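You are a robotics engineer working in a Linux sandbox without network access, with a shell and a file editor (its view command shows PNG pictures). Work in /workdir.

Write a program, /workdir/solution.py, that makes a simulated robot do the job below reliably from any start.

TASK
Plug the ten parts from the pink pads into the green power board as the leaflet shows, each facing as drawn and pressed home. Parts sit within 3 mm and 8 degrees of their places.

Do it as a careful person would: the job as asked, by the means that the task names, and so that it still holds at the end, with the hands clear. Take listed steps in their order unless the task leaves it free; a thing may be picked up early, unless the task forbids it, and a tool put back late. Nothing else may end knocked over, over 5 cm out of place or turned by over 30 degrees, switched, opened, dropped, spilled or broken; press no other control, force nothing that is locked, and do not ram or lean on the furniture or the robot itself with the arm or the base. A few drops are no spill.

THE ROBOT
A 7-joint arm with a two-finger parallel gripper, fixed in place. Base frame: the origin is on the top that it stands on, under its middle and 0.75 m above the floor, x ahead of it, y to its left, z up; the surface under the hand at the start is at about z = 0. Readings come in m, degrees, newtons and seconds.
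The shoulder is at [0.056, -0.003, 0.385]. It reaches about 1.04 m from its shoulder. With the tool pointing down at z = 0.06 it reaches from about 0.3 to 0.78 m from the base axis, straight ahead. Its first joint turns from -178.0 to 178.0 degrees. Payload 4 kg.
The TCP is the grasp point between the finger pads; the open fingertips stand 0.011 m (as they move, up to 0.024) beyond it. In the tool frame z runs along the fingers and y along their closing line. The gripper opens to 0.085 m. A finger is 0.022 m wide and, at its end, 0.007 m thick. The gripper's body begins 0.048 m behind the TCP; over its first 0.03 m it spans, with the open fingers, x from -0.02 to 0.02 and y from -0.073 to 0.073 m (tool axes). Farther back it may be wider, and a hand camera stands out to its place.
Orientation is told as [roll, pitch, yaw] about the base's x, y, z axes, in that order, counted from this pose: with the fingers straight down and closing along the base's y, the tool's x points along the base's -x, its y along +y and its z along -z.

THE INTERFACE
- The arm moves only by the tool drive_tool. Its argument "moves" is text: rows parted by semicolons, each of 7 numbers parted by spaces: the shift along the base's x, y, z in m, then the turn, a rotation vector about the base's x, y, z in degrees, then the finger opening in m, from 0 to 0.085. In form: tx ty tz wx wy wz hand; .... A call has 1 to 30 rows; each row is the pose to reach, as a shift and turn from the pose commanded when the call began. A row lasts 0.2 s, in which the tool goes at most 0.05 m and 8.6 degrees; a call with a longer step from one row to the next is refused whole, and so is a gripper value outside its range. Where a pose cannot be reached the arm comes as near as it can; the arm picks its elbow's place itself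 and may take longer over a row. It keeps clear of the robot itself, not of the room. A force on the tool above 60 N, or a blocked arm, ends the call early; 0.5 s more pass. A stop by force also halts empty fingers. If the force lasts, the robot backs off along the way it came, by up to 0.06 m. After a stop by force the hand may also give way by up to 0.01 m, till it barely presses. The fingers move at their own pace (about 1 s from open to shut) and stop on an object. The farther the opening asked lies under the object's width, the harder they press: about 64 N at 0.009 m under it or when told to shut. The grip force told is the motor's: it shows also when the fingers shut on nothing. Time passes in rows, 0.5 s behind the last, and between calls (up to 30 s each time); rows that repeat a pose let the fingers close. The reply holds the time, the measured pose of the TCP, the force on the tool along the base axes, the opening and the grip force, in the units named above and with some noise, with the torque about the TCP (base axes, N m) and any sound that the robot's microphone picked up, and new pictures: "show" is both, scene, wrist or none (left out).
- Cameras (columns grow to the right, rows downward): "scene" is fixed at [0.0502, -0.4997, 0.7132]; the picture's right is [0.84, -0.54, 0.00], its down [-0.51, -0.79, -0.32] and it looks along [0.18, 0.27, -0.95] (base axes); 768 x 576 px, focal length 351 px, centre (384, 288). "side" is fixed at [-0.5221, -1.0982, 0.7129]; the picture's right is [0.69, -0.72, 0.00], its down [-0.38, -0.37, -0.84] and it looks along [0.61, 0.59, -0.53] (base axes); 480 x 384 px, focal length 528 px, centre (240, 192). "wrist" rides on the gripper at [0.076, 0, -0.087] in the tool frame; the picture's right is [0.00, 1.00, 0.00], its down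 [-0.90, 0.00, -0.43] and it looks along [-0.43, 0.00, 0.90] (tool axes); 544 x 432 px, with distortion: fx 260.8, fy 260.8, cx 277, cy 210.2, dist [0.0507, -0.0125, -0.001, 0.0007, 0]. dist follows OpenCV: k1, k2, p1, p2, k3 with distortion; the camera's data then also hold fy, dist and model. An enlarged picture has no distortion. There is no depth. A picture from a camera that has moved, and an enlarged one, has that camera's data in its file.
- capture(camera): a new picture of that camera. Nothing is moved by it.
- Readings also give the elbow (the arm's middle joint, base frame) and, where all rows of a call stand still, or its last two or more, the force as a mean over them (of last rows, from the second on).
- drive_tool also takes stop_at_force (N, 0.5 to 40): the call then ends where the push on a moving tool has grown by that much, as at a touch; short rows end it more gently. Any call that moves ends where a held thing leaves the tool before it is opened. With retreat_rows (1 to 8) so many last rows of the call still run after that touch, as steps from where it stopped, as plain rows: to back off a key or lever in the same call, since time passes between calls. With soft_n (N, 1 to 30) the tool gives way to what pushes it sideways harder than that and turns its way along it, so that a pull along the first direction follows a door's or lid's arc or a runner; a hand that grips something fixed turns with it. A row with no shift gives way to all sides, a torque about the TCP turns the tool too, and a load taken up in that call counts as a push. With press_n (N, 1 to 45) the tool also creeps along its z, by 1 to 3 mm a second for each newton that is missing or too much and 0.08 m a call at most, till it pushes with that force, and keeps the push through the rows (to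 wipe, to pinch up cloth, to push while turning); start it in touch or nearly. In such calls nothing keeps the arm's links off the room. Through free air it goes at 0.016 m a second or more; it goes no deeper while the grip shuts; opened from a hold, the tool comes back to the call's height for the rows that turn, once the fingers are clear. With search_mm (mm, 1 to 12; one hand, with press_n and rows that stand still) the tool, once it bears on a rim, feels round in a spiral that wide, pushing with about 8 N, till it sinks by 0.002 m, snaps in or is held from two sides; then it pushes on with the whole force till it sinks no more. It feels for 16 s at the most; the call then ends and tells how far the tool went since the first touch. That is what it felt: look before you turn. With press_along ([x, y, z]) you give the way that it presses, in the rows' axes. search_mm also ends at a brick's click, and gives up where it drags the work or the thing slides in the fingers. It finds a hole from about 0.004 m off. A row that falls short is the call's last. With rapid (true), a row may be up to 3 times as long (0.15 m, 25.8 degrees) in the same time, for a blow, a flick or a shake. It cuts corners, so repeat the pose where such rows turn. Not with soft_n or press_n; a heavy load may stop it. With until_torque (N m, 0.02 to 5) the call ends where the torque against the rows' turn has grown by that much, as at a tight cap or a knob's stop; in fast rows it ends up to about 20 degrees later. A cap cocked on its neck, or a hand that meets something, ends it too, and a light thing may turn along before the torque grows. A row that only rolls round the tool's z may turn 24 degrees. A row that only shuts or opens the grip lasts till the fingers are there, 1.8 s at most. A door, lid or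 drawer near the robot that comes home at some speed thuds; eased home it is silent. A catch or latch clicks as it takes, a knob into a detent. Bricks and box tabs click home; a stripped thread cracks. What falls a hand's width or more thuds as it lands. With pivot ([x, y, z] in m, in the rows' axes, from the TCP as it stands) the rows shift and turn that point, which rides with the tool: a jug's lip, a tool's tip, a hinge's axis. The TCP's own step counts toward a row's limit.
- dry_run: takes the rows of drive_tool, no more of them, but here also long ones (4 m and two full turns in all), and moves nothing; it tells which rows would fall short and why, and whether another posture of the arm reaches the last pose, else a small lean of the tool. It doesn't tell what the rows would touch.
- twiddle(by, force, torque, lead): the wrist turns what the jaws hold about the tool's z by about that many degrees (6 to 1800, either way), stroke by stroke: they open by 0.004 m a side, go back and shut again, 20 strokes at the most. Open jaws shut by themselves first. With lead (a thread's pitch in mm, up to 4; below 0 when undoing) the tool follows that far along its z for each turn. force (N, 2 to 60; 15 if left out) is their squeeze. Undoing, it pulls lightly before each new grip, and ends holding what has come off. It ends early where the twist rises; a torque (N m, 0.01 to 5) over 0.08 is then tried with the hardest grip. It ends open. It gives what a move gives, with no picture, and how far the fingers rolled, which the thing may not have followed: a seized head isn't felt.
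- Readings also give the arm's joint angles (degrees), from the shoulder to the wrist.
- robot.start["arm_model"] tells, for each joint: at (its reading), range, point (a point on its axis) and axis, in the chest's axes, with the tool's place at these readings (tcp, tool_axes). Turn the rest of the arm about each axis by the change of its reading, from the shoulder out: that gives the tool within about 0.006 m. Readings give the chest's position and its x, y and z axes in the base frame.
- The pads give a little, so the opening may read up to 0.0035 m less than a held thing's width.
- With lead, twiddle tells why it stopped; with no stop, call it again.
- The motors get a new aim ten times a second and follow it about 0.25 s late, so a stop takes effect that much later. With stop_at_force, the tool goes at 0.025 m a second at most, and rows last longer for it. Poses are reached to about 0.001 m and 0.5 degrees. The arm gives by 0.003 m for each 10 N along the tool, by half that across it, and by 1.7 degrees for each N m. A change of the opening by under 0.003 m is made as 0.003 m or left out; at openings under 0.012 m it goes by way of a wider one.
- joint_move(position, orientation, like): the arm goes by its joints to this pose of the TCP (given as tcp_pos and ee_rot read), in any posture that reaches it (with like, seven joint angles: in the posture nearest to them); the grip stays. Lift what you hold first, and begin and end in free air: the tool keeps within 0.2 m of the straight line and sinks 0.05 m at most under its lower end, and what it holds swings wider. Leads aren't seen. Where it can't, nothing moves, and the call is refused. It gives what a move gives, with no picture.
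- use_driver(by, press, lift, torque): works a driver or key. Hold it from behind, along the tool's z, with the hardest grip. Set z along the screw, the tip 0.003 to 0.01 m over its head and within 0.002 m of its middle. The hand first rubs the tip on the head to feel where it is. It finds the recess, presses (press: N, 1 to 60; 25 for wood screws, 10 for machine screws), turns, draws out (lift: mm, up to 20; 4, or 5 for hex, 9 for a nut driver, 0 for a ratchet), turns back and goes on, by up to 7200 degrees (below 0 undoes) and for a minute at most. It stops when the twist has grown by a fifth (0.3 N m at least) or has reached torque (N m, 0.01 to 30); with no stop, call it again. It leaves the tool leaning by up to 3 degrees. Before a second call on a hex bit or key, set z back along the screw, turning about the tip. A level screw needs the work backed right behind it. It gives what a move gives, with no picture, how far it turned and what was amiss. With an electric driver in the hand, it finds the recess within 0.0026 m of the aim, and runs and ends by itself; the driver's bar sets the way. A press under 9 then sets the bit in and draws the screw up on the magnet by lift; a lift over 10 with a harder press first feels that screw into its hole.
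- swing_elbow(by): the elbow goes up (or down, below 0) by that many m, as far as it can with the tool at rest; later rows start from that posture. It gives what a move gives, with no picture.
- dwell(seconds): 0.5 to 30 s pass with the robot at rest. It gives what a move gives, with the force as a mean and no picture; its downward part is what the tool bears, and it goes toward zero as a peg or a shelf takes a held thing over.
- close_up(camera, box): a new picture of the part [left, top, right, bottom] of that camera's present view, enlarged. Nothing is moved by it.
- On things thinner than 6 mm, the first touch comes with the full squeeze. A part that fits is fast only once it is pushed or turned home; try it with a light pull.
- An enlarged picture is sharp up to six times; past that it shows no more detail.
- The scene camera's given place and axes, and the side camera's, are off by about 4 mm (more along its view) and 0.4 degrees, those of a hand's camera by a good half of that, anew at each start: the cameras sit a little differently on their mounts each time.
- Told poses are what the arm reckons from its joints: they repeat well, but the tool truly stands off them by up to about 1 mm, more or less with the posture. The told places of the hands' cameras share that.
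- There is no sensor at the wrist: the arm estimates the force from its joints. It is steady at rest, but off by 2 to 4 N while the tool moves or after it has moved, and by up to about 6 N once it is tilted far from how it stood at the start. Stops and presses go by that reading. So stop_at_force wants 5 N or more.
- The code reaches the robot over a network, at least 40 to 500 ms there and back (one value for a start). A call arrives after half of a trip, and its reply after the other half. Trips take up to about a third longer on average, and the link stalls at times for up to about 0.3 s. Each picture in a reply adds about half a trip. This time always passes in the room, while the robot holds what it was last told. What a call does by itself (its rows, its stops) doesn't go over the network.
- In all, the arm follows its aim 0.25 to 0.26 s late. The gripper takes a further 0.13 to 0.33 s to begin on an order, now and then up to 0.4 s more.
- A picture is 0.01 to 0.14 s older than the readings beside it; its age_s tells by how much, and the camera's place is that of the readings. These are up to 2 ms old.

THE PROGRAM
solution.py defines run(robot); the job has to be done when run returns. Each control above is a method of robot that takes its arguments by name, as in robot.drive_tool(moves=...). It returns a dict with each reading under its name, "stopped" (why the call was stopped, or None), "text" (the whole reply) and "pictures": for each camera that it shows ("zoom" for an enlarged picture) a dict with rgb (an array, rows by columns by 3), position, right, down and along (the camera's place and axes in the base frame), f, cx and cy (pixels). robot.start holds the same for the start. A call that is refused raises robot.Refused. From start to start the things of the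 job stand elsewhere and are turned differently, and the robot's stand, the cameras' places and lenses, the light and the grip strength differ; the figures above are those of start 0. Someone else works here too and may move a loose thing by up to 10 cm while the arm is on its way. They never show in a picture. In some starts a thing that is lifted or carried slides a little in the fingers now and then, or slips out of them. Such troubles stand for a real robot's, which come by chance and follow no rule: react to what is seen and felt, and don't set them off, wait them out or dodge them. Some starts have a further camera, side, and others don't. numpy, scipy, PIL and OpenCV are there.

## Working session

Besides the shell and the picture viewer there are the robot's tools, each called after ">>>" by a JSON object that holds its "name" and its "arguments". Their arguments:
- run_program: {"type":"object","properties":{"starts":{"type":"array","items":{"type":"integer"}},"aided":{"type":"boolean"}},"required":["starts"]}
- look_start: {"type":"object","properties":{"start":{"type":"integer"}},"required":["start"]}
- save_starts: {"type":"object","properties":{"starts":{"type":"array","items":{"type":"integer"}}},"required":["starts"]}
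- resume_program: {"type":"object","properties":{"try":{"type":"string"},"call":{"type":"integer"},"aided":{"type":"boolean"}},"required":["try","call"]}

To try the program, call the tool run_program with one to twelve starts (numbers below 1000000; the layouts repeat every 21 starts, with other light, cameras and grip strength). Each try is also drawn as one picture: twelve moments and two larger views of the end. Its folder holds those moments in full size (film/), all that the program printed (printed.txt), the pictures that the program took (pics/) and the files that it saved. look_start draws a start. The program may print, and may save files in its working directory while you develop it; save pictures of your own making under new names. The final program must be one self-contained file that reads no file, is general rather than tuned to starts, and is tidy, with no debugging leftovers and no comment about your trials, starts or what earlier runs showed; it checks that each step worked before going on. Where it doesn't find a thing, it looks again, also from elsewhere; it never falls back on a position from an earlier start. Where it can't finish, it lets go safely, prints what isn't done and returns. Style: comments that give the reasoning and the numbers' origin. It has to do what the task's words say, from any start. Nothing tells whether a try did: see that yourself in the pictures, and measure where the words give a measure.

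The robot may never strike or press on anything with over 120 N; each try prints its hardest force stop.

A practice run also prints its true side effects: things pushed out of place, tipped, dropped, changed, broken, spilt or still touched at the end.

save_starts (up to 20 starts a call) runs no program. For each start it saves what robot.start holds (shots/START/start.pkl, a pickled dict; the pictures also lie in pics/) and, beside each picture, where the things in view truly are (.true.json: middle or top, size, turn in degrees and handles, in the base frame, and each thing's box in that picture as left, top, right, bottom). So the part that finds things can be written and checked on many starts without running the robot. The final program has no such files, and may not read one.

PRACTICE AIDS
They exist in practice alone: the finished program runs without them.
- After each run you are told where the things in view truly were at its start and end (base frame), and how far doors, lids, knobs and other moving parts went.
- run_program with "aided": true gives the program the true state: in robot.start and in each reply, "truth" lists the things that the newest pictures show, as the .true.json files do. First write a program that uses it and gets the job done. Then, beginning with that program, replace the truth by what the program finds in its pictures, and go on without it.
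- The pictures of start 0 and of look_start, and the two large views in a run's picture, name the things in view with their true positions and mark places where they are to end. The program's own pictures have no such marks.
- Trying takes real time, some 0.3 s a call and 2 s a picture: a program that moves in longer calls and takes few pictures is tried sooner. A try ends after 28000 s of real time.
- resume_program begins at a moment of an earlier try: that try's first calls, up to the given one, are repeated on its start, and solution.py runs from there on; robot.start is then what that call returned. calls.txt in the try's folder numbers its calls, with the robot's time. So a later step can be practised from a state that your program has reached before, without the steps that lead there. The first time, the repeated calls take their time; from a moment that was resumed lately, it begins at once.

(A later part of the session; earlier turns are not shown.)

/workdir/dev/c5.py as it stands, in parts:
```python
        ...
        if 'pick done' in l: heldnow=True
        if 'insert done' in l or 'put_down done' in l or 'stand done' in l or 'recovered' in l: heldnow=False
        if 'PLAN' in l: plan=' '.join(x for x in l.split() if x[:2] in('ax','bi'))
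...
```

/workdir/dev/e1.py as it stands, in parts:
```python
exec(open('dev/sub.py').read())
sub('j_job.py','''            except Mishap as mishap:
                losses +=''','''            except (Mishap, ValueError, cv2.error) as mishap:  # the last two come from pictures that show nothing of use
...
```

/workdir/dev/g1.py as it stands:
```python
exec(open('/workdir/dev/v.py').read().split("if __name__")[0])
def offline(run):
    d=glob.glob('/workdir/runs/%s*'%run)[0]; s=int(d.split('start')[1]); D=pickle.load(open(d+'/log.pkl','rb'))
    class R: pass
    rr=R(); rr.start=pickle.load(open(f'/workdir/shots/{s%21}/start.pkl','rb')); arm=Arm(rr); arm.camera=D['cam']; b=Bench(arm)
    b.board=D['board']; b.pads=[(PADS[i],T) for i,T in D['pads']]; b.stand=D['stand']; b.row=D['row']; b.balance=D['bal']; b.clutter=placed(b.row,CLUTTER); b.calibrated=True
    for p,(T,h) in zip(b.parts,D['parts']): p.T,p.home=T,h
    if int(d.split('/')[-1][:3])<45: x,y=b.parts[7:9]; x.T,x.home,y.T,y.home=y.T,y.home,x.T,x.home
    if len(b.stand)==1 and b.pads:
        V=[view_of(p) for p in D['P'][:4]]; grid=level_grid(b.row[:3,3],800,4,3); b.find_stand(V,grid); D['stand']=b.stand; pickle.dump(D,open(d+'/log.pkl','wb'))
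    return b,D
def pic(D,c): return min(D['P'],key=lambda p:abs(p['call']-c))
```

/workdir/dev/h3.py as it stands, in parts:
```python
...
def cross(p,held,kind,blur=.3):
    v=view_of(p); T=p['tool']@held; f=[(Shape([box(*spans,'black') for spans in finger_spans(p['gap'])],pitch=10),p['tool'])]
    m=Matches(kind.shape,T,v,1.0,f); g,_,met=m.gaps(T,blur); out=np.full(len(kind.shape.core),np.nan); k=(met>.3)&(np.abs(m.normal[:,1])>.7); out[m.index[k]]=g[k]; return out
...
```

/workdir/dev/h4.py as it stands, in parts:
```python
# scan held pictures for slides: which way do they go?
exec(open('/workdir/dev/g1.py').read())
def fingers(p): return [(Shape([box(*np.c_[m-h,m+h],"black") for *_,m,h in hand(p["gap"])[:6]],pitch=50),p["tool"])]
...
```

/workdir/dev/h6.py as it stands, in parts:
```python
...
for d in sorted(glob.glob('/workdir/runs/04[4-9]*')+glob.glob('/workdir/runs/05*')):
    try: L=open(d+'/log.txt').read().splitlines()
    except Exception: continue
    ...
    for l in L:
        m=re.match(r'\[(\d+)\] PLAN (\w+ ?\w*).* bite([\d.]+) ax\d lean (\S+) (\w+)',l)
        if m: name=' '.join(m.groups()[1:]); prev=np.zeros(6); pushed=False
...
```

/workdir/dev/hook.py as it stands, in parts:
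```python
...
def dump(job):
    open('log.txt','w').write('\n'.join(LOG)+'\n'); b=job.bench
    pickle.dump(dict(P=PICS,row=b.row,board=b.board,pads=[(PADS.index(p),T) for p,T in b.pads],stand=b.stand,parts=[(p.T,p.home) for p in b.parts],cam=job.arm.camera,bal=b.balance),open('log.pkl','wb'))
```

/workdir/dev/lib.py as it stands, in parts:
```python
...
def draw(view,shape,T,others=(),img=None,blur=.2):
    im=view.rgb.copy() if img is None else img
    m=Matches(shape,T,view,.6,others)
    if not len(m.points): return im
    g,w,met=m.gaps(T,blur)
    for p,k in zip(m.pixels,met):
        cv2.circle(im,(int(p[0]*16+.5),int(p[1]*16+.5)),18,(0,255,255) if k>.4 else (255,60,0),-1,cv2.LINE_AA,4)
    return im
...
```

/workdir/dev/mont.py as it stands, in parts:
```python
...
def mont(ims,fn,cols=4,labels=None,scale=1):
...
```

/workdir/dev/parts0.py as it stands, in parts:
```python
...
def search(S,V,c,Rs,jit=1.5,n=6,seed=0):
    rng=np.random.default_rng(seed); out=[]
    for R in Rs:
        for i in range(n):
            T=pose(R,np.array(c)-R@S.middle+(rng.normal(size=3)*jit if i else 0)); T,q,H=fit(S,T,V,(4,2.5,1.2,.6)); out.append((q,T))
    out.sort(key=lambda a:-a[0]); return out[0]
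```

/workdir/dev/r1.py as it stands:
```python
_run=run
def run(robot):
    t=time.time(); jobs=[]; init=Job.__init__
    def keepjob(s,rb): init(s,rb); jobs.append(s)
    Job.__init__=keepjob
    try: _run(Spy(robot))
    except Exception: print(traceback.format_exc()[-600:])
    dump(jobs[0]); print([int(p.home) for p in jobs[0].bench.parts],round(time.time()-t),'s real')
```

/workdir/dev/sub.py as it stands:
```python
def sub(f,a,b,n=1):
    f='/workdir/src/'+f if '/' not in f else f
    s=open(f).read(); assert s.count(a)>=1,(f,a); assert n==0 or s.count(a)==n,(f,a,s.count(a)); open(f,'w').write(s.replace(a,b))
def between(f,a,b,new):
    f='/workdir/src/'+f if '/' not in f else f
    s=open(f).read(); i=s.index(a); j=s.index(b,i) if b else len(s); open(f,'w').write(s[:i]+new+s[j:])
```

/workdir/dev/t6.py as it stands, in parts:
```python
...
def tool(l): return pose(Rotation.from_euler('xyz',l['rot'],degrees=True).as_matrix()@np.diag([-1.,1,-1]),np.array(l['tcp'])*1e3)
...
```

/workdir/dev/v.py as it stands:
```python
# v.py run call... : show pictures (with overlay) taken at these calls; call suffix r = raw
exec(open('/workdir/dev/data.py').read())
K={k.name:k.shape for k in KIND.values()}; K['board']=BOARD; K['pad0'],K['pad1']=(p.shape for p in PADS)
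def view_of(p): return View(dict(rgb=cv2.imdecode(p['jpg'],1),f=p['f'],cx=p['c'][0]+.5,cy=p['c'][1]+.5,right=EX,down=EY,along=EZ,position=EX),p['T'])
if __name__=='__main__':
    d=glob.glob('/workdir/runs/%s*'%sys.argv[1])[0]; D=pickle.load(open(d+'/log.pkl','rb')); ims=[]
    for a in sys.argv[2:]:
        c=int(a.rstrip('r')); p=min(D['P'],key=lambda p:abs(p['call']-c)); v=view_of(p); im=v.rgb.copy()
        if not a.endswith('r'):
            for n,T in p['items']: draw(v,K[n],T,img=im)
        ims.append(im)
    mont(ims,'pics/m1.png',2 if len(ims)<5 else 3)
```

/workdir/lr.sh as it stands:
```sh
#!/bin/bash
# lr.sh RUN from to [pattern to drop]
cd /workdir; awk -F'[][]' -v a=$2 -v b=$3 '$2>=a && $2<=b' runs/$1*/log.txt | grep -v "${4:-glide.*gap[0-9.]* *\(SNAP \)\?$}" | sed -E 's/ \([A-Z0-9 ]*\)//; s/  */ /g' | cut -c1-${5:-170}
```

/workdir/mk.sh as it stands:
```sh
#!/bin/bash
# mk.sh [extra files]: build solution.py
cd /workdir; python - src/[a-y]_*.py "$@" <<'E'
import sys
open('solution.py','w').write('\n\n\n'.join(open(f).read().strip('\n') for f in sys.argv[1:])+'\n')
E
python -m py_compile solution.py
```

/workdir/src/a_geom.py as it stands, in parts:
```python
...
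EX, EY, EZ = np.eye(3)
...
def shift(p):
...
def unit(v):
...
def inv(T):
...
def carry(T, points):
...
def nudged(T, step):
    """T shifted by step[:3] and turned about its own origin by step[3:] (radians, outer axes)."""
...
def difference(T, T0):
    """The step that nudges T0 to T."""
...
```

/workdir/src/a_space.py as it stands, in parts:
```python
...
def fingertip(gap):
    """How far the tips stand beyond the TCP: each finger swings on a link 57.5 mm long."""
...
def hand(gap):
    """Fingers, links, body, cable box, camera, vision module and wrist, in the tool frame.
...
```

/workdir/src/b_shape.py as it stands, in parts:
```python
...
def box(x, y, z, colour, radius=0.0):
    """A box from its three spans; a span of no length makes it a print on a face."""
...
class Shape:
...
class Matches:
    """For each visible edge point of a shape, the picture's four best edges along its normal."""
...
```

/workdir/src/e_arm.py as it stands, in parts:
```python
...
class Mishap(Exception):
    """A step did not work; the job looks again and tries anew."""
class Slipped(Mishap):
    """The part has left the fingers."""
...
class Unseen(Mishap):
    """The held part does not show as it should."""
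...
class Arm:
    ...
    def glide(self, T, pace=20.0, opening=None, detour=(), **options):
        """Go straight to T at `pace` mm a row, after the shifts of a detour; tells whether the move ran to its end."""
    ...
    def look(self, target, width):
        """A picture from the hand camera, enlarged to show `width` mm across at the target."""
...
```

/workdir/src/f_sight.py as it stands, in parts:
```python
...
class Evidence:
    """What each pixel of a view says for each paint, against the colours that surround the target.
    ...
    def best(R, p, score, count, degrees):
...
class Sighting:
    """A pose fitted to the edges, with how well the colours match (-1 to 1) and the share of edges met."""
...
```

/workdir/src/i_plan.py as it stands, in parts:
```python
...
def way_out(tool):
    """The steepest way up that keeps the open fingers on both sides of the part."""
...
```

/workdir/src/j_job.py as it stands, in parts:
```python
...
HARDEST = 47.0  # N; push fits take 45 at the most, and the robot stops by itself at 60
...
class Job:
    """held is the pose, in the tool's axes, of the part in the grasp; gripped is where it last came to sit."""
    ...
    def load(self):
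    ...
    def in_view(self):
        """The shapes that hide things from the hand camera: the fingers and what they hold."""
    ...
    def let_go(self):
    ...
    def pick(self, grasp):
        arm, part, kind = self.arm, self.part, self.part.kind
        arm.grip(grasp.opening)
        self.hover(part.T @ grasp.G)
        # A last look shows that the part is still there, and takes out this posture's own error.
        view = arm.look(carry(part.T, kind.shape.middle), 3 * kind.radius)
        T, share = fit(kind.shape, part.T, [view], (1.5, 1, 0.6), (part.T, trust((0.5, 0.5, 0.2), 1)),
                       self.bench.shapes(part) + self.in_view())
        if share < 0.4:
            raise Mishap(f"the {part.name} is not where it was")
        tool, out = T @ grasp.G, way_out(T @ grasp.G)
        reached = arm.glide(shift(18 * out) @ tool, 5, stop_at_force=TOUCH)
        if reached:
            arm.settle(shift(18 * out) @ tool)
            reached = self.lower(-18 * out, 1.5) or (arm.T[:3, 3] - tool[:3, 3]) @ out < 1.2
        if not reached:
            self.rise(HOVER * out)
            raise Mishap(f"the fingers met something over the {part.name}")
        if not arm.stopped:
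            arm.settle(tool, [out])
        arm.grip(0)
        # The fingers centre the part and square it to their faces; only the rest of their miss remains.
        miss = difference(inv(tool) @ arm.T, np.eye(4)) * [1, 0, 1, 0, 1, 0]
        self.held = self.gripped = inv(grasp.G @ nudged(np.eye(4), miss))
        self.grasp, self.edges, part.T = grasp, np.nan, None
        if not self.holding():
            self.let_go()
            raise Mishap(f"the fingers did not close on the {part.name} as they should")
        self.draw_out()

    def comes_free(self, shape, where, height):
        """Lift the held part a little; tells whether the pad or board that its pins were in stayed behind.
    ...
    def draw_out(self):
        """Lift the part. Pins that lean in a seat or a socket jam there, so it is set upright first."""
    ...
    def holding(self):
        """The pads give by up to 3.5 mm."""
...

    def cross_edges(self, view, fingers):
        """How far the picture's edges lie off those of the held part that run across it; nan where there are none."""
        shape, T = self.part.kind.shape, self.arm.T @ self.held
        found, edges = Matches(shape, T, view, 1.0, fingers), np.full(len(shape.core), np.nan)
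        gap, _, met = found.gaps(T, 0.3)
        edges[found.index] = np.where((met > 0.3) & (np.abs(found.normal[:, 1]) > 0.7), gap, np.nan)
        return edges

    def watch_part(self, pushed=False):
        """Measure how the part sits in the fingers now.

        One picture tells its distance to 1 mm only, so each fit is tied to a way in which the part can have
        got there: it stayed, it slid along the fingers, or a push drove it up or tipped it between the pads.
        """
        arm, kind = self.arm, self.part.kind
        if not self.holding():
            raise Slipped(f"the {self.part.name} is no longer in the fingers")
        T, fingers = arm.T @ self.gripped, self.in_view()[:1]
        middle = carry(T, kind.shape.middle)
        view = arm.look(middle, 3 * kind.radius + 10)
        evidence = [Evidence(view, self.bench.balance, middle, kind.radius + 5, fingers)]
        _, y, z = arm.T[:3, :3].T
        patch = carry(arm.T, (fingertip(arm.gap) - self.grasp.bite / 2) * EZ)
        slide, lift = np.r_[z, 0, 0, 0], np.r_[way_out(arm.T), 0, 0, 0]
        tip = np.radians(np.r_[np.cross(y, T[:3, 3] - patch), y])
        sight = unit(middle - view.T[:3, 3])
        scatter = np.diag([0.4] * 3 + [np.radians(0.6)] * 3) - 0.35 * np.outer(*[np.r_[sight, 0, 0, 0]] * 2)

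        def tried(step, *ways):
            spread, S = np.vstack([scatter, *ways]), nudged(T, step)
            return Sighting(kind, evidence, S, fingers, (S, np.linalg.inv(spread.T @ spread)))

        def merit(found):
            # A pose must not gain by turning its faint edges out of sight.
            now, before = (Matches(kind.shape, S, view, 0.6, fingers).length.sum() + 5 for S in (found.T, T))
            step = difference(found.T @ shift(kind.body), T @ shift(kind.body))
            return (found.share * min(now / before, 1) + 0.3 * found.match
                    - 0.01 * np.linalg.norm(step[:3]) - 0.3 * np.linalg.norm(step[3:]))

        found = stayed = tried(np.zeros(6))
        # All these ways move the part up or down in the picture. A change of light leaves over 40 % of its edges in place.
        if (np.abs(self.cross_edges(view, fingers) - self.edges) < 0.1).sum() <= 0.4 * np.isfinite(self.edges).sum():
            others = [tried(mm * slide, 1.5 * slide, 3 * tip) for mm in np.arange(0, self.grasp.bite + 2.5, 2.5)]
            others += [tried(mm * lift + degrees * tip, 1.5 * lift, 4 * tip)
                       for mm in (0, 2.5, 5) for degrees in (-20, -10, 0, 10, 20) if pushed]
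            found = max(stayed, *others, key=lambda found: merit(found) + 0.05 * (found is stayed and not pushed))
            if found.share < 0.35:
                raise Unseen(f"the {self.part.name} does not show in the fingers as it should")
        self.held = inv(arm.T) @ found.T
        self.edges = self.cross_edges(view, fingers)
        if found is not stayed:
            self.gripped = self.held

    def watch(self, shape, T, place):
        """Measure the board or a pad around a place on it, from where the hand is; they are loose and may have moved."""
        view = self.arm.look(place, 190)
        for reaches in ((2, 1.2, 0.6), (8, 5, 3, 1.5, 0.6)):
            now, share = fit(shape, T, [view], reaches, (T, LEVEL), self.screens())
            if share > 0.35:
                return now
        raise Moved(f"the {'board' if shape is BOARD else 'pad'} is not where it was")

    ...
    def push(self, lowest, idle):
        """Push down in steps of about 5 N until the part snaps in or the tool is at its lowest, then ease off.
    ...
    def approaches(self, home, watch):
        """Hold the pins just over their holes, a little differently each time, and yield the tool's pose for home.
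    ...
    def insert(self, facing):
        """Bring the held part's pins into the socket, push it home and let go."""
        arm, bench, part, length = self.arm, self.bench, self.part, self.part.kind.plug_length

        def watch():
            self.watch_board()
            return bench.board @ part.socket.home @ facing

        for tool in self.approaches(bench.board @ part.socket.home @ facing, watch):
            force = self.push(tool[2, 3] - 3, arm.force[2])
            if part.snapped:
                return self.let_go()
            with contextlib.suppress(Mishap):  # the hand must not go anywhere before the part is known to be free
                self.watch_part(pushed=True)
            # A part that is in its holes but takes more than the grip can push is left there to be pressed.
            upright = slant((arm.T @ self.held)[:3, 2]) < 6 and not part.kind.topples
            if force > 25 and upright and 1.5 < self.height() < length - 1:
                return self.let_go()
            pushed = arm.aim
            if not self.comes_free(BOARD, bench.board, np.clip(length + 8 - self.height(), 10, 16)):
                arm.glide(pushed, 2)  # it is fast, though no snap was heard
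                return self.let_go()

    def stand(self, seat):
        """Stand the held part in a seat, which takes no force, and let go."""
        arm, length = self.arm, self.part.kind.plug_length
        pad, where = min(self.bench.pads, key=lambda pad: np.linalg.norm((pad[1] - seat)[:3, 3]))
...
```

```bash
cd /workdir && cat > dev/h7.py <<'E'
# differential slide estimate over all unpushed picture pairs
exec(open('/workdir/dev/g1.py').read())
import re
def fingers(p): return [(Shape([box(*np.c_[m-h,m+h],"black") for *_,m,h in hand(p["gap"])[:6]],pitch=50),p["tool"])]
KK={k.name:k for k in KIND.values()}; out=[]
dirs=sorted(glob.glob('/workdir/runs/04[7-9]*')+glob.glob('/workdir/runs/05[01]*'))[int(sys.argv[1])::2]
for d in dirs:
    D=pickle.load(open(d+'/log.pkl','rb')); L=open(d+'/log.txt').read().splitlines()
    pushes=[int(l[1:l.index(']')]) for l in L if 'PUSH' in l or 'stand done' in l or 'put_down done' in l]
    H=[p for p in D['P'] if p['tag']=='held' and 'G' in p]; prev=None; count=0
    for p in H:
        n,T=p['items'][0]; kind=KK[n]; sh=kind.shape; tool=p['tool']; new=prev is None or not np.allclose(prev['G'],p['G']) or p['call']-prev['call']>60
        count=0 if new else count+1
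        if not new and count<3 and not any(prev['call']<c<=p['call']+5*0 for c in pushes):
            v=view_of(p); ref=tool@inv(prev['tool'])@prev['items'][0][1]; F=fingers(p); z=tool[:3,2]
            ev=[Evidence(v,D['bal'],carry(ref,sh.middle),kind.radius+5,F)]
            spread=np.vstack([np.diag([.15]*3+[np.radians(.25)]*3),1.5*np.r_[z,0,0,0]]); P=np.linalg.inv(spread.T@spread); res=[]
            for mm in (-1.5,0,1.5,3,4.5,6):
                S=shift(mm*z)@ref; f=Sighting(kind,ev,S,F,(S,P)); res.append((f.share,f.match,*difference(inv(tool)@f.T@shift(kind.body),inv(tool)@ref@shift(kind.body))))
            used=difference(inv(tool)@T@shift(kind.body),inv(tool)@ref@shift(kind.body))
            out.append((d[-12:],p['call'],n,count,np.array(res),used))
        prev=p
pickle.dump(out,open('/workdir/tmp/h7_%s.pkl'%sys.argv[1],'wb'))
E
export OMP_NUM_THREADS=1; time (python dev/h7.py 0 & python dev/h7.py 1; wait)
cat > dev/h8.py <<'E'
import pickle,numpy as np
O=sum((pickle.load(open('/workdir/tmp/h7_%d.pkl'%i,'rb')) for i in (0,1)),[]); S=[]
for d,c,n,k,res,used in sorted(O,key=lambda o:o[:2]):
    m=res[:,0]+.3*res[:,1]-.01*np.abs(res[:,4]); b=res[m.argmax()]; S.append(b[4])
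    if abs(b[4])>.7 or abs(used[2])>.9: print(d.replace('start',''),c,n[:8],k,'new %.1f (%.2f; zero %.1f %.2f)'%(b[4],b[0],res[1,4],res[1,0]),'used x%.1f z%.1f r%.1f'%(used[0],used[2],used[4]*57))
print(len(S),np.histogram(S,[-9,-1.5,-1,-.7,-.4,-.2,.2,.4,.7,1,1.5,2.5,9])[0])
E
python dev/h8.py
```

```text
047_249 378 relay 1 new 2.7 (0.66; zero 2.6 0.65) used x-0.7 z3.4 r0.8
047_249 551 blue fus 1 new -0.0 (0.67; zero -0.1 0.66) used x0.2 z1.5 r9.1
047_249 618 blue fus 1 new -0.7 (0.71; zero -0.7 0.71) used x-0.3 z-0.2 r-0.0
047_259 559 blue fus 2 new 0.1 (0.68; zero -0.0 0.67) used x0.1 z0.9 r5.1
047_259 662 blue fus 1 new 0.2 (0.75; zero 0.1 0.74) used x0.0 z1.0 r5.5
048_252 280 radio 1 new -1.5 (0.44; zero -1.5 0.44) used x-0.5 z-0.3 r0.3
048_252 283 radio 2 new -1.0 (0.44; zero -0.6 0.42) used x0.1 z0.1 r0.0
048_254 1018 terminal 1 new 2.4 (0.70; zero 2.3 0.66) used x-0.2 z3.2 r0.9
048_258 337 relay 1 new 3.1 (0.73; zero 3.1 0.73) used x-0.4 z3.6 r-0.6
048_258 539 blue fus 1 new 2.9 (0.74; zero 2.8 0.73) used x-0.1 z3.0 r0.3
048_258 593 terminal 1 new 0.7 (0.64; zero 0.6 0.64) used x-0.8 z1.4 r-0.8
049_261 475 red fuse 1 new 1.4 (0.58; zero 1.4 0.58) used x0.6 z0.4 r-0.2
049_261 722 terminal 1 new 1.3 (0.71; zero 1.3 0.70) used x0.7 z0.4 r-0.4
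049_262 467 relay 1 new 2.0 (0.70; zero 2.0 0.70) used x1.0 z0.6 r-0.4
049_263 615 blue fus 1 new 1.9 (0.73; zero 1.1 0.71) used x0.5 z0.3 r-0.4
049_264 527 blue fus 1 new 3.3 (0.63; zero -0.3 0.29) used x-0.6 z4.1 r0.7
050_265 197 display 1 new 2.6 (0.69; zero 2.5 0.68) used x-0.5 z2.9 r0.8
050_267 130 display 1 new 2.5 (0.71; zero 2.4 0.70) used x-0.3 z2.6 r1.1
050_267 445 red fuse 1 new 2.7 (0.77; zero -0.8 0.48) used x-0.3 z3.2 r0.1
051_275 288 relay 1 new 2.1 (0.73; zero 2.0 0.73) used x0.0 z2.1 r0.6
051_275 694 blue fus 1 new 0.9 (0.69; zero 0.9 0.69) used x0.4 z0.3 r0.2
051_276 448 relay 1 new 3.8 (0.57; zero 2.8 0.55) used x0.1 z6.2 r8.9
051_276 784 relay 1 new 3.9 (0.56; zero 2.2 0.54) used x1.1 z0.7 r-0.3
051_279 809 red fuse 1 new 1.2 (0.73; zero 1.2 0.73) used x0.6 z0.4 r-0.5
051_280 516 blue fus 1 new -0.9 (0.46; zero -0.9 0.46) used x-0.4 z-0.2 r-0.9
743 [  1   0   3   1  13 623  79   5   2   3   4   9]
real	0m42.405s
user	1m21.956s
sys	0m1.085s
```

```bash
cd /workdir && cat > tmp/ed.py <<'E'
exec(open('dev/sub.py').read())
between('j_job.py','    def watch_part(','    def watch(self, shape','''    def watch_part(self, pushed=False):
        """Measure how the part sits in the fingers now.

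        One picture tells its distance to 1 mm only, so each fit is tied to a way in which the part can have
        got there: it stayed, it slid along the fingers, or it was driven up or tipped between the pads.
        """
        arm, kind = self.arm, self.part.kind
        if not self.holding():
            raise Slipped(f"the {self.part.name} is no longer in the fingers")
        T, last = arm.T @ self.gripped, arm.T @ self.held
        screens = self.in_view()[:1] + [(pad.shape, where) for pad, where in self.bench.pads]
        middle = carry(T, kind.shape.middle)
        view = arm.look(middle, 3 * kind.radius + 10)
        evidence = [Evidence(view, self.bench.balance, middle, kind.radius + 5, screens)]
        _, y, z = arm.T[:3, :3].T
        patch = carry(arm.T, (fingertip(arm.gap) - self.grasp.bite / 2) * EZ)
        slide, lift = np.r_[z, 0, 0, 0], np.r_[way_out(arm.T), 0, 0, 0]
        tip = np.radians(np.r_[np.cross(y, T[:3, 3] - patch), y])
        sight = np.r_[unit(middle - view.T[:3, 3]), 0, 0, 0]
        scatter = np.diag([0.4] * 3 + [np.radians(0.6)] * 3) - 0.35 * np.outer(sight, sight)

        def tried(S, *ways):
            spread = np.vstack(ways)
            return Sighting(kind, evidence, S, screens, (S, np.linalg.inv(spread.T @ spread)))

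        def merit(found):
            # A pose must not gain by turning its faint edges out of sight.
            now, before = (Matches(kind.shape, S, view, 0.6, screens).length.sum() + 5 for S in (found.T, T))
            step = difference(found.T @ shift(kind.body), T @ shift(kind.body))
            return (found.share * min(now / before, 1) + 0.3 * found.match
                    - 0.01 * np.linalg.norm(step[:3]) - 0.3 * np.linalg.norm(step[3:]))

        found = stayed = tried(T, scatter)
        # All these ways move the part up or down in the picture. A change of light leaves over 40 % of its edges in place.
        known = np.isfinite(self.edges).sum()
        if (np.abs(self.cross_edges(view, screens) - self.edges) < 0.1).sum() <= 0.4 * known:
            if known and not pushed:
                # Held against the last picture, a slide shows to 0.2 mm.
                slid = max((tried(nudged(last, mm * slide), 0.4 * scatter, 1.5 * slide)
                            for mm in np.arange(0, self.grasp.bite + 2, 1.5)), key=merit)
                if (slid.T - last)[:3, 3] @ z > 0.75 and merit(slid) > merit(stayed) - 0.08:
                    found = slid
            others = [tried(nudged(T, mm * slide), scatter, 1.5 * slide, 3 * tip) for mm in np.arange(0, self.grasp.bite + 2.5, 2.5)]
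            others += [tried(nudged(T, mm * lift + degrees * tip), scatter, 1.5 * lift, 4 * tip)
                       for mm in (0, 2.5, 5) for degrees in (-20, -10, 0, 10, 20) if pushed]
            # Without a push a part seldom tips, so that has to show plainly.
            found = max(found, *others, key=lambda other: merit(other) + 0.12 * (other is found and not pushed))
            if found.share < 0.35:
                raise Unseen(f"the {self.part.name} does not show in the fingers as it should")
        self.held = inv(arm.T) @ found.T
        self.edges = self.cross_edges(view, screens)
        if found is not stayed:
            self.gripped = self.held

''')
sub('j_job.py','def cross_edges(self, view, fingers):','def cross_edges(self, view, screens):')
sub('j_job.py','Matches(shape, T, view, 1.0, fingers)','Matches(shape, T, view, 1.0, screens)')
sub('j_job.py','''as they should")
        self.draw_out()''','''as they should")
        with contextlib.suppress(Unseen):  # it cannot have slid yet, so later pictures are held against this one
            self.watch_part()
        self.draw_out()''')
E
python tmp/ed.py
cat > dev/h9.py <<'E'
# replay the unpushed held pictures through Job.watch_part
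exec(open('/workdir/dev/g1.py').read())
KK={k.name:k for k in KIND.values()}
dirs=sorted(glob.glob('/workdir/runs/04[7-9]*')+glob.glob('/workdir/runs/05[01]*'))[int(sys.argv[1])::2]
import re
class O: pass
for d in dirs:
    b,D=offline(d.split('/')[-1]); L=open(d+'/log.txt').read().splitlines()
    pushes=[int(l[1:l.index(']')]) for l in L if 'PUSH' in l or 'stand done' in l or 'put_down done' in l]
    bites=[(int(l[1:l.index(']')]),float(re.search('bite([\d.]+)',l)[1])) for l in L if ' bite' in l]
    H=[p for p in D['P'] if p['tag']=='held' and 'G' in p]; prev=None; count=0
    j=Job.__new__(Job); j.bench=b; j.arm=b.arm; j.holding=lambda: True
    for p in H:
        n,T=p['items'][0]; kind=KK[n]; new=prev is None or not np.allclose(prev['G'],p['G']) or p['call']-prev['call']>60
        count=0 if new else count+1
        if new:
            j.part=O(); j.part.kind=kind; j.part.name=n; j.grasp=O(); j.grasp.bite=[x for c,x in bites if c<p['call']][-1]; j.held=j.gripped=inv(p['G']); j.edges=np.nan; ok=True
        elif any(prev['call']<c<=p['call'] for c in pushes): ok=False
        if ok and count<3:
            j.arm.T,j.arm.gap=p['tool'],p['gap']; j.arm.look=lambda *a: view_of(p)
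            try: j.watch_part()
            except Mishap as e: print(d[-12:],p['call'],e); ok=False
            tips=-kind.plug_length*EZ; old=inv(p['tool'])@T
            e=carry(j.held,tips)-carry(old,tips)
            if ok and np.linalg.norm(e)>.7 and (count==2): print(d[-12:].replace('start',''),p['call'],n[:8],count,'new',np.round(difference(j.held,inv(p['G']))*[1,1,1,57,57,57],1)[[0,2,4]],'old',np.round(difference(old,inv(p['G']))*[1,1,1,57,57,57],1)[[0,2,4]],'tips',np.round(p['tool'][:3,:3]@e,1),[l.split()[-1] for l in L if 'PUSH' in l and p['call']<int(l[1:l.index(']')])<p['call']+45][:1],flush=True)
        prev=p
E
export OMP_NUM_THREADS=1; time (python dev/h9.py 0 > tmp/a0 2>&1 & python dev/h9.py 1 > tmp/a1 2>&1; wait); sort tmp/a0 tmp/a1
```

```text
  bites=[(int(l[1:l.index(']')]),float(re.search('bite([\d.]+)',l)[1])) for l in L if ' bite' in l]
  bites=[(int(l[1:l.index(']')]),float(re.search('bite([\d.]+)',l)[1])) for l in L if ' bite' in l]
/workdir/dev/h9.py:10: SyntaxWarning: invalid escape sequence '\d'
/workdir/dev/h9.py:10: SyntaxWarning: invalid escape sequence '\d'
047_249 330 relay 2 new [-0.1 -0.1 -0.2] old [0.9 1.  3.4] tips [ 0.2 -2.1  0.2] ['SNAP']
047_249 381 relay 2 new [-0.2  2.6  0.2] old [-0.7  3.4  0.7] tips [-0.1 -0.4  0.7] ['SNAP']
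047_249 554 blue fus 2 new [ 0.1  0.1 -0.3] old [1.  2.5 8.9] tips [0.3 3.2 1.5] []
047_251 356 relay 2 new [ 0.1  0.1 -0.8] old [-0.9  1.5 -0.9] tips [ 1.6 -0.1  0.7] ['SNAP']
047_251 447 red fuse 2 new [1.  0.7 0. ] old [-0.1  2.5  0.7] tips [ 1.1 -0.   1.8] ['SNAP']
047_259 386 relay 2 new [0.1 0.  0.1] old [-0.6  1.1  0.5] tips [0.7 0.5 0.9] ['50']
047_259 559 blue fus 2 new [-0.1 -0.1 -0. ] old [0.5 1.1 5.1] tips [-1.3  1.3  0.5] []
047_259 665 blue fus 2 new [-0.2 -0.1 -0.6] old [0.5 1.3 5.3] tips [-1.4  1.4  0.8] []
048_252 283 radio 2 new [-0.4 -0.3  0.2] old [-0.4  1.2  2.9] tips [0.3 0.1 1.5] ['SNAP']
048_252 567 blue fus 2 new [ 0.2  0.1 -0.8] old [-0.2  0.7 -0.7] tips [0.3 0.2 0.7] ['SNAP']
048_252 640 terminal 2 new [ 0.1  0.1 -0.1] old [ 0.2 -0.2 -0.1] tips [-0.2  0.7 -0.1] ['SNAP']
048_256 270 driver 2 new [-0.1 -0.1 -0.9] old [-0.2 -0.1 -1.4] tips [0.1 1.1 0. ] ['18']
048_258 340 relay 2 new [-0.2  3.2  0.1] old [-0.6  3.8 -0.4] tips [ 0.8 -0.   0.3] ['SNAP']
049_260 331 radio 2 new [ 0.3  0.2 -0.3] old [-0.3  1.3  0.1] tips [-0.4 -0.6  1. ] ['SNAP']
049_261 359 relay 2 new [-0.7 -0.5  0.3] old [-1.1  0.4  0.7] tips [ 0.6 -0.1  0.7] ['SNAP']
049_261 478 red fuse 2 new [-0.   1.4 -0. ] old [ 0.4  0.7 -0.2] tips [ 0.1  0.6 -0.6] ['16']
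049_261 725 terminal 2 new [ 0.7  1.8 -0.5] old [ 1.1  1.2 -0.6] tips [-0.7 -0.2 -0.3] ['SNAP']
049_262 470 relay 2 new [ 0.3  2.2 -0.1] old [1.3 0.6 0.5] tips [-1.8 -0.2 -0.7] ['SNAP']
049_263 618 blue fus 2 new [0.  1.1 0.8] old [0.5 0.4 0.9] tips [-0.  -0.1 -0.8] []
049_264 530 blue fus 2 new [ 0.5  3.6 -0.2] old [0.  4.4 0.1] tips [ 0.5 -0.   0.8] ['12']
049_264 727 terminal 2 new [-0.2 -0.1 -0.3] old [-0.3  0.1 -0.4] tips [ 0.  -0.7  0.3] ['SNAP']
049_277 1118 terminal 2 new [ 0.4  0.3 -0.5] old [-0.6  1.6 -0.3] tips [1.4 0.5 0.7] ['SNAP']
050_265 338 radio 2 new [0.4 0.3 0.4] old [-0.1  1.3  0.9] tips [0.4 0.  1. ] ['SNAP']
050_267 308 relay 2 new [-0.  -0.   0.5] old [-0.8  1.5  1.5] tips [ 0.9 -0.2  1.3] ['SNAP']
050_267 448 red fuse 2 new [ 0.1  2.7 -0.3] old [-0.3  3.5 -0.1] tips [-0.7  0.   0.4] ['SNAP']
050_267 92 controll 2 new [0.5 0.4 0.3] old [0.1 1.  0.1] tips [-0.4 -0.   0.6] ['SNAP']
050_271 284 radio 2 new [0.2 0.2 0.1] old [0.1 1.2 1.1] tips [-0.  -0.   1.1] ['SNAP']
051_273 288 radio 2 new [-0.3  4.5  1.3] old [-0.1 -0.1  0.8] tips [-0.1  0.6 -4.5] ['SNAP']
051_276 451 relay 2 new [0.1 3.8 1.3] old [1.3 7.4 8.5] tips [ 4.  -0.8  2.2] ['47']
051_276 787 relay 2 new [-0.   2.1 -0.9] old [-0.1 -0.3 -2.5] tips [-1.9  0.3 -1.6] ['13']
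051_278 303 radio 2 new [-0.1 -0.1  0.1] old [-0.3  0.1  0.1] tips [-0.9 -0.2  0.2] ['SNAP']
051_279 638 radio 2 new [-0.1 -0.1  0. ] old [0.3 0.5 1.3] tips [-0.5  0.   0.5] ['SNAP']
051_279 812 red fuse 2 new [0.1 1.2 0.1] old [ 0.6  0.4 -0. ] tips [-0.2  0.  -1. ] ['24']
051_280 519 blue fus 2 new [-0.8 -0.5 -0.4] old [-0.4 -0.1  0.3] tips [-0.2  0.7 -0. ] []
051_282 491 blue fus 2 new [0.2 0.1 0.1] old [-0.2  1.   0.7] tips [-0.3  0.3  0.9] []
051_291 637 terminal 2 new [ 0.1  0.1 -0.6] old [-0.6  0.9 -1. ] tips [ 0.2 -1.1  0.4] ['SNAP']
real	1m1.986s
user	1m56.311s
sys	0m4.221s
```

```bash
cd /workdir && for a in "047_start249 330" "047_start251 356" "047_start251 447" "048_start252 283" "049_start260 331" "049_start261 359" "049_start261 478" "049_start262 470" "049_start277 1118" "050_start265 338" "050_start267 308" "050_start271 284" "051_start273 288" "051_start279 812" "051_start291 637"; do set -- $a; echo -n "$a: "; ./lr.sh $1 $2 $(($2+45)) zzzz 400 | grep PUSH | head -1 | sed -E 's/\[[0-9]+\/[-0-9.]+\] //g; s/.*PUSH [a-z ]*//' | cut -c1-150; done; ./lr.sh 051_start273 270 290; cat > dev/h10.py <<'E'
exec(open('/workdir/dev/g1.py').read())
b,D=offline('051_start273'); ims=[]
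for p in D['P']:
    if 272<p['call']<290 and p['tag']=='held':
        v=view_of(p); im=v.rgb.copy(); n,T=p['items'][0]; draw(v,K[n],T,img=im); ims.append(im)
mont(ims,'pics/m1.png',3)
E
python dev/h10.py
```

```text
047_start249 330: (-0.1,-0.5)8.1@0 6.7@3 6.2@7 5.7@11 5.5@15 5.1@20 3.8@23 3.3@28 3.1@32 (-0.1,-0.5)-1.1@27 (-0.2,-0.3)-1.1@2 SNAP
047_start251 356: (-0.3,-0.8)8.2@1 7.0@4 6.5@10 5.9@13 5.7@16 4.4@18 3.5@22 (-0.1,-0.9)-0.4@18 (-0.1,-0.8)-0.4@1 SNAP
047_start251 447: (-0.0,-0.8)6.3@0 5.5@4 5.0@7 4.0@11 3.8@16 3.8@20 3.8@24 3.6@30 3.5@34 3.4@38 (0.8,-0.9)-2.4@32 (0.8,-0.9)-2.3@1 SNAP
048_start252 283: (0.3,0.1)5.2@-0 2.8@1 2.3@4 0.6@6 -1.0@8 (-0.0,-0.3)-2.1@12 (0.0,-0.3)-2.1@1 SNAP
049_start260 331: (0.3,-0.9)5.8@1 4.5@3 4.1@7 2.5@9 (-0.3,-0.6)0.1@9 (-0.2,-0.6)0.0@0 SNAP
049_start261 359: (-0.3,-0.4)7.7@1 6.6@4 6.0@7 5.5@12 4.4@14 3.9@18 (-0.2,-0.4)-0.3@16 (-0.2,-0.3)-0.3@2 SNAP
049_start261 478: (0.6,0.1)7.5@3 6.9@5 6.4@9 6.0@12 5.9@16 6.9@1 no 16
049_start262 470: (-0.2,0.1)8.4@2 7.1@7 6.3@11 5.7@16 4.7@18 4.4@22 3.5@26 (-0.3,-0.1)-0.2@21 (-0.3,-0.0)-0.1@2 SNAP
049_start277 1118: (0.1,-0.5)7.4@-0 5.9@2 5.4@6 5.4@10 5.1@15 3.0@16 (0.4,-0.6)-0.3@14 (0.4,-0.6)-0.3@0 SNAP
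050_start265 338: (0.0,0.2)5.1@2 3.4@4 2.9@7 0.7@8 (0.3,-0.1)-1.1@9 (0.3,-0.1)-1.1@2 SNAP
050_start267 308: (-0.2,0.2)7.7@1 6.8@3 6.2@6 5.7@10 5.4@14 5.0@19 3.7@22 3.3@27 2.9@30 (-0.3,-1.0)-1.2@28 (-0.3,-1.0)-1.2@-0 SNAP
050_start271 284: (0.2,-0.5)5.6@0 3.8@2 3.5@6 1.5@7 (0.2,-0.3)-0.5@7 (0.2,-0.3)-0.6@0 SNAP
051_start273 288: (0.1,-0.4)5.7@3 4.5@5 3.4@6 2.2@9 (0.7,-0.5)-0.2@9 (0.7,-0.4)-0.2@0 SNAP
051_start279 812: (0.1,0.1)7.3@5 6.4@7 5.9@12 5.9@16 5.8@21 5.8@24 6.6@3 no 24
051_start291 637: (0.4,-0.7)6.9@3 5.9@5 5.5@8 5.1@14 3.6@15 3.0@19 (0.2,-0.6)-0.4@17 (0.3,-0.5)-0.4@2 SNAP
[273] grip 0.0 -> 4.3 62N F [-1.9,-1.0,-1.2]
[278] draw_out done
[278] pick done
[279] held [-0.1,-0.3,-0.1] [1.1,0.9,-0.2] 0.66 grip 4.3 62N
[284] board [-0.2,-0.4,-0.4] 0.64
[285] held [-0.2,-0.3,-0.1] [1.3,0.9,-0.3] 0.63 grip 4.3 62N
[287] board [-0.1,0.3,0.0] 0.63
[288] held [-0.1,-0.5,-0.1] [1.5,0.8,-0.7] 0.52 grip 4.3 62N
```

View /workdir/pics/m1.png

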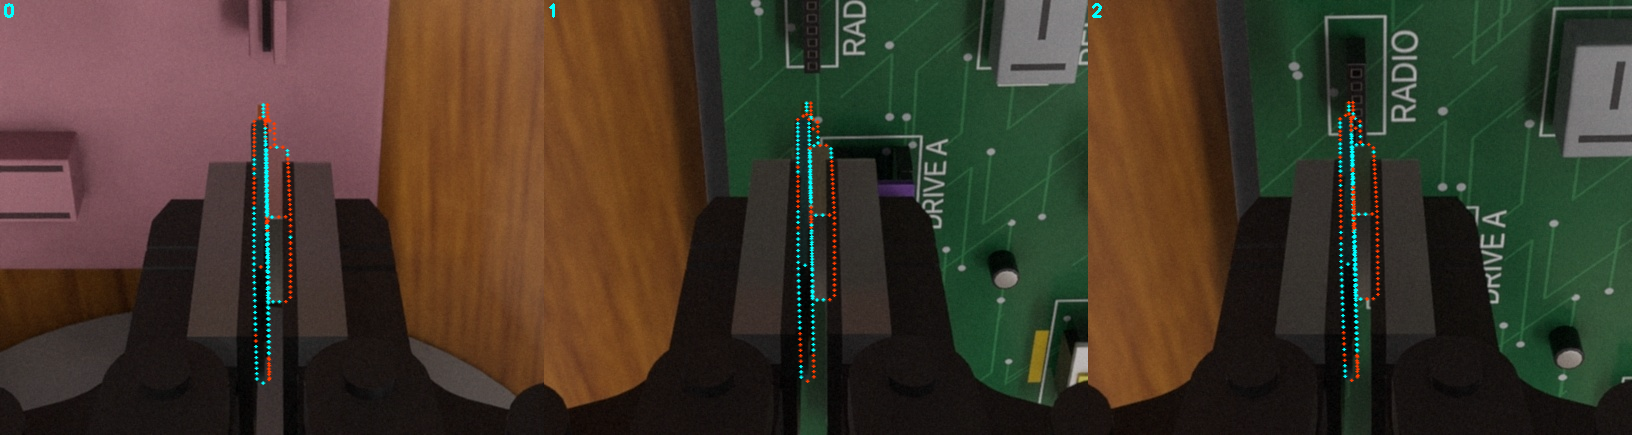

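```bash
cd /workdir && for a in "048_start258 315 380" "050_start267 425 475" "048_start254 995 1060" "049_start262 450 500" "049_start261 455 540" "049_start261 700 760" "051_start279 795 870" "051_start275 680 715"; do set -- $a; echo "== $a"; ./lr.sh $1 $2 $3 zzzz 400 | grep -E "PUSH|PLAN|held" | sed -E 's/\[[0-9]+\/[-0-9.]+\] //g; s/PUSH [a-z ]*/P /; s/ grip .*//; s/ at .* w/ w/; s/ tip .*//' | cut -c1-130 | awk '/held/{k=$3$4; if(k==p)next; p=k}1'; done
```

```text
== 048_start258 315 380
[321] PLAN relay w21.7 bite6.8 ax0 lean 62/30 camdn
[333] held [-0.1,0.3,0.1] [-0.2,0.3,0.2] 0.67
[337] held [-0.6,0.2,3.8] [0.2,-0.4,-0.1] 0.73
[340] held [-0.6,0.1,3.8] [0.3,-0.4,-0.1] 0.71
[352] P (-0.1,-0.5)8.2@2 7.1@6 6.1@9 5.7@14 5.6@18 4.5@20 4.3@24 3.6@27 (0.3,-1.2)-0.8@24 (0.2,-1.1)-0.8@0 SNAP
[363] PLAN relay w15.0 bite10.5 ax1 lean 5/5 camdn
[378] held [0.0,0.3,-0.1] [0.9,-0.0,-0.2] 0.71
== 050_start267 425 475
[440] held [0.0,-0.4,0.3] [-0.3,-0.3,0.1] 0.78
[445] held [-0.3,-0.4,3.5] [-0.2,-0.2,-0.0] 0.78
[448] held [-0.3,-0.4,3.5] [-0.4,-0.1,-0.0] 0.71
[467] P (0.0,1.2)6.9@3 5.8@5 5.1@9 4.7@12 4.4@16 4.2@22 2.5@23 2.4@27 (0.5,1.3)-0.5@25 (0.5,1.2)-0.4@2 SNAP
== 048_start254 995 1060
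[999] PLAN terminal plug w20.8 bite6.6 ax0 lean 43/40 camup
[1013] held [0.6,-0.0,0.0] [-0.2,0.1,0.1] 0.75
[1018] held [0.4,0.3,3.2] [0.2,1.0,-0.0] 0.67
[1021] held [0.2,0.3,3.1] [0.4,0.8,-0.1] 0.67
[1032] P (-0.2,0.2)6.3@0 5.6@2 4.8@5 4.7@9 4.5@13 4.2@17 3.8@23 1.6@23 (0.1,-0.2)-2.2@20 (0.1,-0.1)-2.2@-1 SNAP
== 049_start262 450 500
[462] held [0.3,0.1,0.0] [-0.0,0.7,0.2] 0.69
[467] held [1.2,0.1,0.6] [0.2,0.2,0.1] 0.72
[470] held [1.3,0.1,0.6] [0.1,0.5,0.0] 0.52
[487] P (-0.2,0.1)8.4@2 7.1@7 6.3@11 5.7@16 4.7@18 4.4@22 3.5@26 (-0.3,-0.1)-0.2@21 (-0.3,-0.0)-0.1@2 SNAP
[498] PLAN relay w21.7 bite11.0 ax0 lean 10/10 camdn
== 049_start261 455 540
[456] PLAN red fuse w5.2 bite8.0 ax1 lean 15/15 camdn
[471] held [-0.1,-0.4,0.3] [0.2,0.1,-0.1] 0.62
[475] held [0.5,-0.3,0.7] [-0.3,-0.2,0.3] 0.53
[478] held [0.4,-0.2,0.7] [-0.3,-0.2,0.2] 0.57
[485] P (0.6,0.1)7.5@3 6.9@5 6.4@9 6.0@12 5.9@16 6.9@1 no 16
[486] held [0.4,-0.2,0.7] [-0.2,-0.1,0.3] 0.57
[490] held [0.4,-0.2,0.7] [-0.4,-0.1,0.2] 0.56
[504] P (0.5,0.2)7.4@3 6.8@5 6.1@9 5.7@12 4.5@15 4.4@19 3.5@23 (1.3,0.3)0.2@23 (1.3,0.3)0.3@2 SNAP
[515] PLAN blue fuse w19.1 bite3.7 ax0 lean 1/1 camdn
[529] held [-0.2,-0.1,0.1] [0.1,-0.6,-0.4] 0.80
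== 049_start261 700 760
[716] held [0.5,0.2,0.7] [-0.2,-0.2,0.7] 0.65
[722] held [1.1,0.0,1.2] [0.3,-0.5,0.2] 0.75
[725] held [1.1,-0.3,1.2] [-0.7,-0.6,0.1] 0.65
[738] P (0.5,-0.1)7.2@1 6.0@4 5.8@8 5.3@12 3.5@14 (-0.1,-0.1)0.1@13 (0.1,-0.1)0.2@2 SNAP
== 051_start279 795 870
[803] held [0.1,-0.6,0.0] [-0.2,0.4,-0.1] 0.62
[809] held [0.6,-0.7,0.4] [-0.3,-0.1,-0.0] 0.76
[812] held [0.6,0.1,0.4] [-0.1,-0.0,0.1] 0.71
[832] P (0.1,0.1)7.3@5 6.4@7 5.9@12 5.9@16 5.8@21 5.8@24 6.6@3 no 24
[833] held [0.6,-0.7,0.4] [-0.3,0.2,-0.1] 0.67
[837] held [0.5,0.1,0.3] [-0.1,-0.2,0.1] 0.68
[852] P (-0.1,-0.0)7.0@4 6.3@8 6.1@10 5.8@14 5.8@21 5.4@24 3.6@26 (0.6,0.3)0.2@26 (0.5,0.3)0.3@6 SNAP
[862] PLAN blue fuse w19.1 bite3.6 ax0 lean 1/1 camup
== 051_start275 680 715
[691] held [-0.1,0.7,0.1] [0.1,-0.5,0.3] 0.73
[694] held [0.3,0.6,0.4] [0.2,-0.2,0.1] 0.69
[697] held [0.3,0.6,0.4] [0.3,-0.3,0.1] 0.68
[710] P (0.4,0.2)7.6@3 6.7@6 6.4@9 5.8@13 5.8@19 5.6@23 3.8@24 (0.9,0.7)-0.2@23 (0.9,0.7)-0.2@1 SNAP
```

```bash
cd /workdir && cat > tmp/ed.py <<'E'
exec(open('dev/sub.py').read())
sub('j_job.py','''        def merit(found):
            # A pose must not gain by turning''','''        def merit(found):
            # A pose must not gain by turning''')
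between('j_job.py','        found = stayed = tried(T, scatter)','            if found.share < 0.35:','''        def best(favourite, others, margin):
            return max(favourite, *others, key=lambda found: merit(found) + margin * (found is favourite))

        found = stayed = tried(T, scatter)
        # All these ways move the part up or down in the picture. A change of light leaves over 40 % of its edges in place.
        known = np.isfinite(self.edges).sum()
        if (np.abs(self.cross_edges(view, screens) - self.edges) < 0.1).sum() <= 0.4 * known:
            slides = np.arange(0, self.grasp.bite + 2.5, 2)
            if known and not pushed:  # held against the last picture, a slide shows to 0.2 mm
                near, *farther = (tried(nudged(last, mm * slide), 0.4 * scatter, 1.5 * slide) for mm in slides)
                slid = best(near, farther, 0.06)
                if (slid.T - last)[:3, 3] @ z > 0.75:
                    found = best(slid, [stayed], 0.08)
            others = [tried(nudged(T, mm * slide), scatter, 1.5 * slide, 3 * tip) for mm in slides]
            others += [tried(nudged(T, mm * lift + degrees * tip), scatter, 1.5 * lift, 4 * tip)
                       for mm in (0, 2.5, 5) for degrees in (-20, -10, 0, 10, 20) if pushed]
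            found = best(found, others, 0 if pushed else 0.12)  # without a push a part seldom tips
''')
E
python tmp/ed.py; sed -i "s/re.search('bite/re.search(r'bite/; s/np.linalg.norm(e)>.7 and/np.linalg.norm(e)>.9 and/" dev/h9.py
export OMP_NUM_THREADS=1; time (python dev/h9.py 0 > tmp/a0 2>&1 & python dev/h9.py 1 > tmp/a1 2>&1; wait); sort tmp/a0 tmp/a1
```

```text
047_249 330 relay 2 new [-0.1 -0.1 -0.2] old [0.9 1.  3.4] tips [ 0.2 -2.1  0.2] ['SNAP']
047_249 381 relay 2 new [-0.2  2.5  0.2] old [-0.7  3.4  0.7] tips [-0.  -0.5  0.8] ['SNAP']
047_249 554 blue fus 2 new [ 0.1  0.1 -0.3] old [1.  2.5 8.9] tips [0.3 3.2 1.5] []
047_251 356 relay 2 new [ 0.1  0.1 -0.8] old [-0.9  1.5 -0.9] tips [ 1.6 -0.1  0.7] ['SNAP']
047_251 447 red fuse 2 new [1.  0.7 0. ] old [-0.1  2.5  0.7] tips [ 1.1 -0.   1.8] ['SNAP']
047_259 386 relay 2 new [0.1 0.  0.1] old [-0.6  1.1  0.5] tips [0.7 0.5 0.9] ['50']
047_259 559 blue fus 2 new [-0.1 -0.1 -0. ] old [0.5 1.1 5.1] tips [-1.3  1.3  0.5] []
047_259 665 blue fus 2 new [-0.2 -0.1 -0.6] old [0.5 1.3 5.3] tips [-1.4  1.4  0.8] []
048_252 283 radio 2 new [-0.4 -0.3  0.2] old [-0.4  1.2  2.9] tips [0.3 0.1 1.5] ['SNAP']
048_256 270 driver 2 new [-0.1 -0.1 -0.9] old [-0.2 -0.1 -1.4] tips [0.1 1.1 0. ] ['18']
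048_258 340 relay 2 new [-0.1  3.1  0.1] old [-0.6  3.8 -0.4] tips [ 0.9 -0.   0.4] ['SNAP']
049_260 331 radio 2 new [ 0.3  0.2 -0.3] old [-0.3  1.3  0.1] tips [-0.4 -0.6  1. ] ['SNAP']
049_261 359 relay 2 new [-0.7 -0.5  0.3] old [-1.1  0.4  0.7] tips [ 0.6 -0.1  0.7] ['SNAP']
049_262 470 relay 2 new [ 0.3  2.2 -0.1] old [1.3 0.6 0.5] tips [-1.8 -0.2 -0.7] ['SNAP']
049_264 530 blue fus 2 new [ 0.5  3.6 -0.2] old [0.  4.4 0.1] tips [ 0.4 -0.   0.8] ['12']
049_277 1118 terminal 2 new [ 0.4  0.3 -0.5] old [-0.6  1.6 -0.3] tips [1.4 0.5 0.7] ['SNAP']
050_265 338 radio 2 new [0.4 0.3 0.4] old [-0.1  1.3  0.9] tips [0.4 0.  1. ] ['SNAP']
050_267 308 relay 2 new [-0.  -0.   0.5] old [-0.8  1.5  1.5] tips [ 0.9 -0.2  1.3] ['SNAP']
050_271 284 radio 2 new [0.2 0.2 0.1] old [0.1 1.2 1.1] tips [-0.  -0.   1.1] ['SNAP']
051_276 451 relay 2 new [0.5 3.1 1.1] old [1.3 7.4 8.5] tips [ 4.2 -0.8  3.1] ['47']
051_276 787 relay 2 new [-0.   2.1 -0.9] old [-0.1 -0.3 -2.5] tips [-1.9  0.3 -1.6] ['13']
051_278 303 radio 2 new [-0.1 -0.1  0.1] old [-0.3  0.1  0.1] tips [-0.9 -0.2  0.2] ['SNAP']
051_279 812 red fuse 2 new [0.1 1.2 0.1] old [ 0.6  0.4 -0. ] tips [-0.2  0.  -1. ] ['24']
051_291 637 terminal 2 new [ 0.1  0.1 -0.6] old [-0.6  0.9 -1. ] tips [ 0.2 -1.1  0.4] ['SNAP']
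real	1m1.793s
user	1m56.681s
sys	0m4.333s
```

```bash
cd /workdir && cat > tmp/ed.py <<'E'
exec(open('dev/sub.py').read())
sub('j_job.py','''        for tool in self.approaches(bench.board @ part.socket.home @ facing, watch):
            force = self.push(tool[2, 3] - 3, arm.force[2])
''','''        in_vain = 0
        for tool in self.approaches(bench.board @ part.socket.home @ facing, watch):
            force = self.push(tool[2, 3] - 3, arm.force[2])
''')
sub('j_job.py','''                arm.glide(pushed, 2)  # it is fast, though no snap was heard
                return self.let_go()
''','''                arm.glide(pushed, 2)  # it is fast, though no snap was heard
                return self.let_go()
            in_vain += force > HARDEST - 7
            if in_vain == 3:  # then it cannot sit in the fingers as it seems to
                raise Mishap(f"the {part.name} does not go in")
''')
E
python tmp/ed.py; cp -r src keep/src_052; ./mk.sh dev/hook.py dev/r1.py
```

```text
(no output)
```

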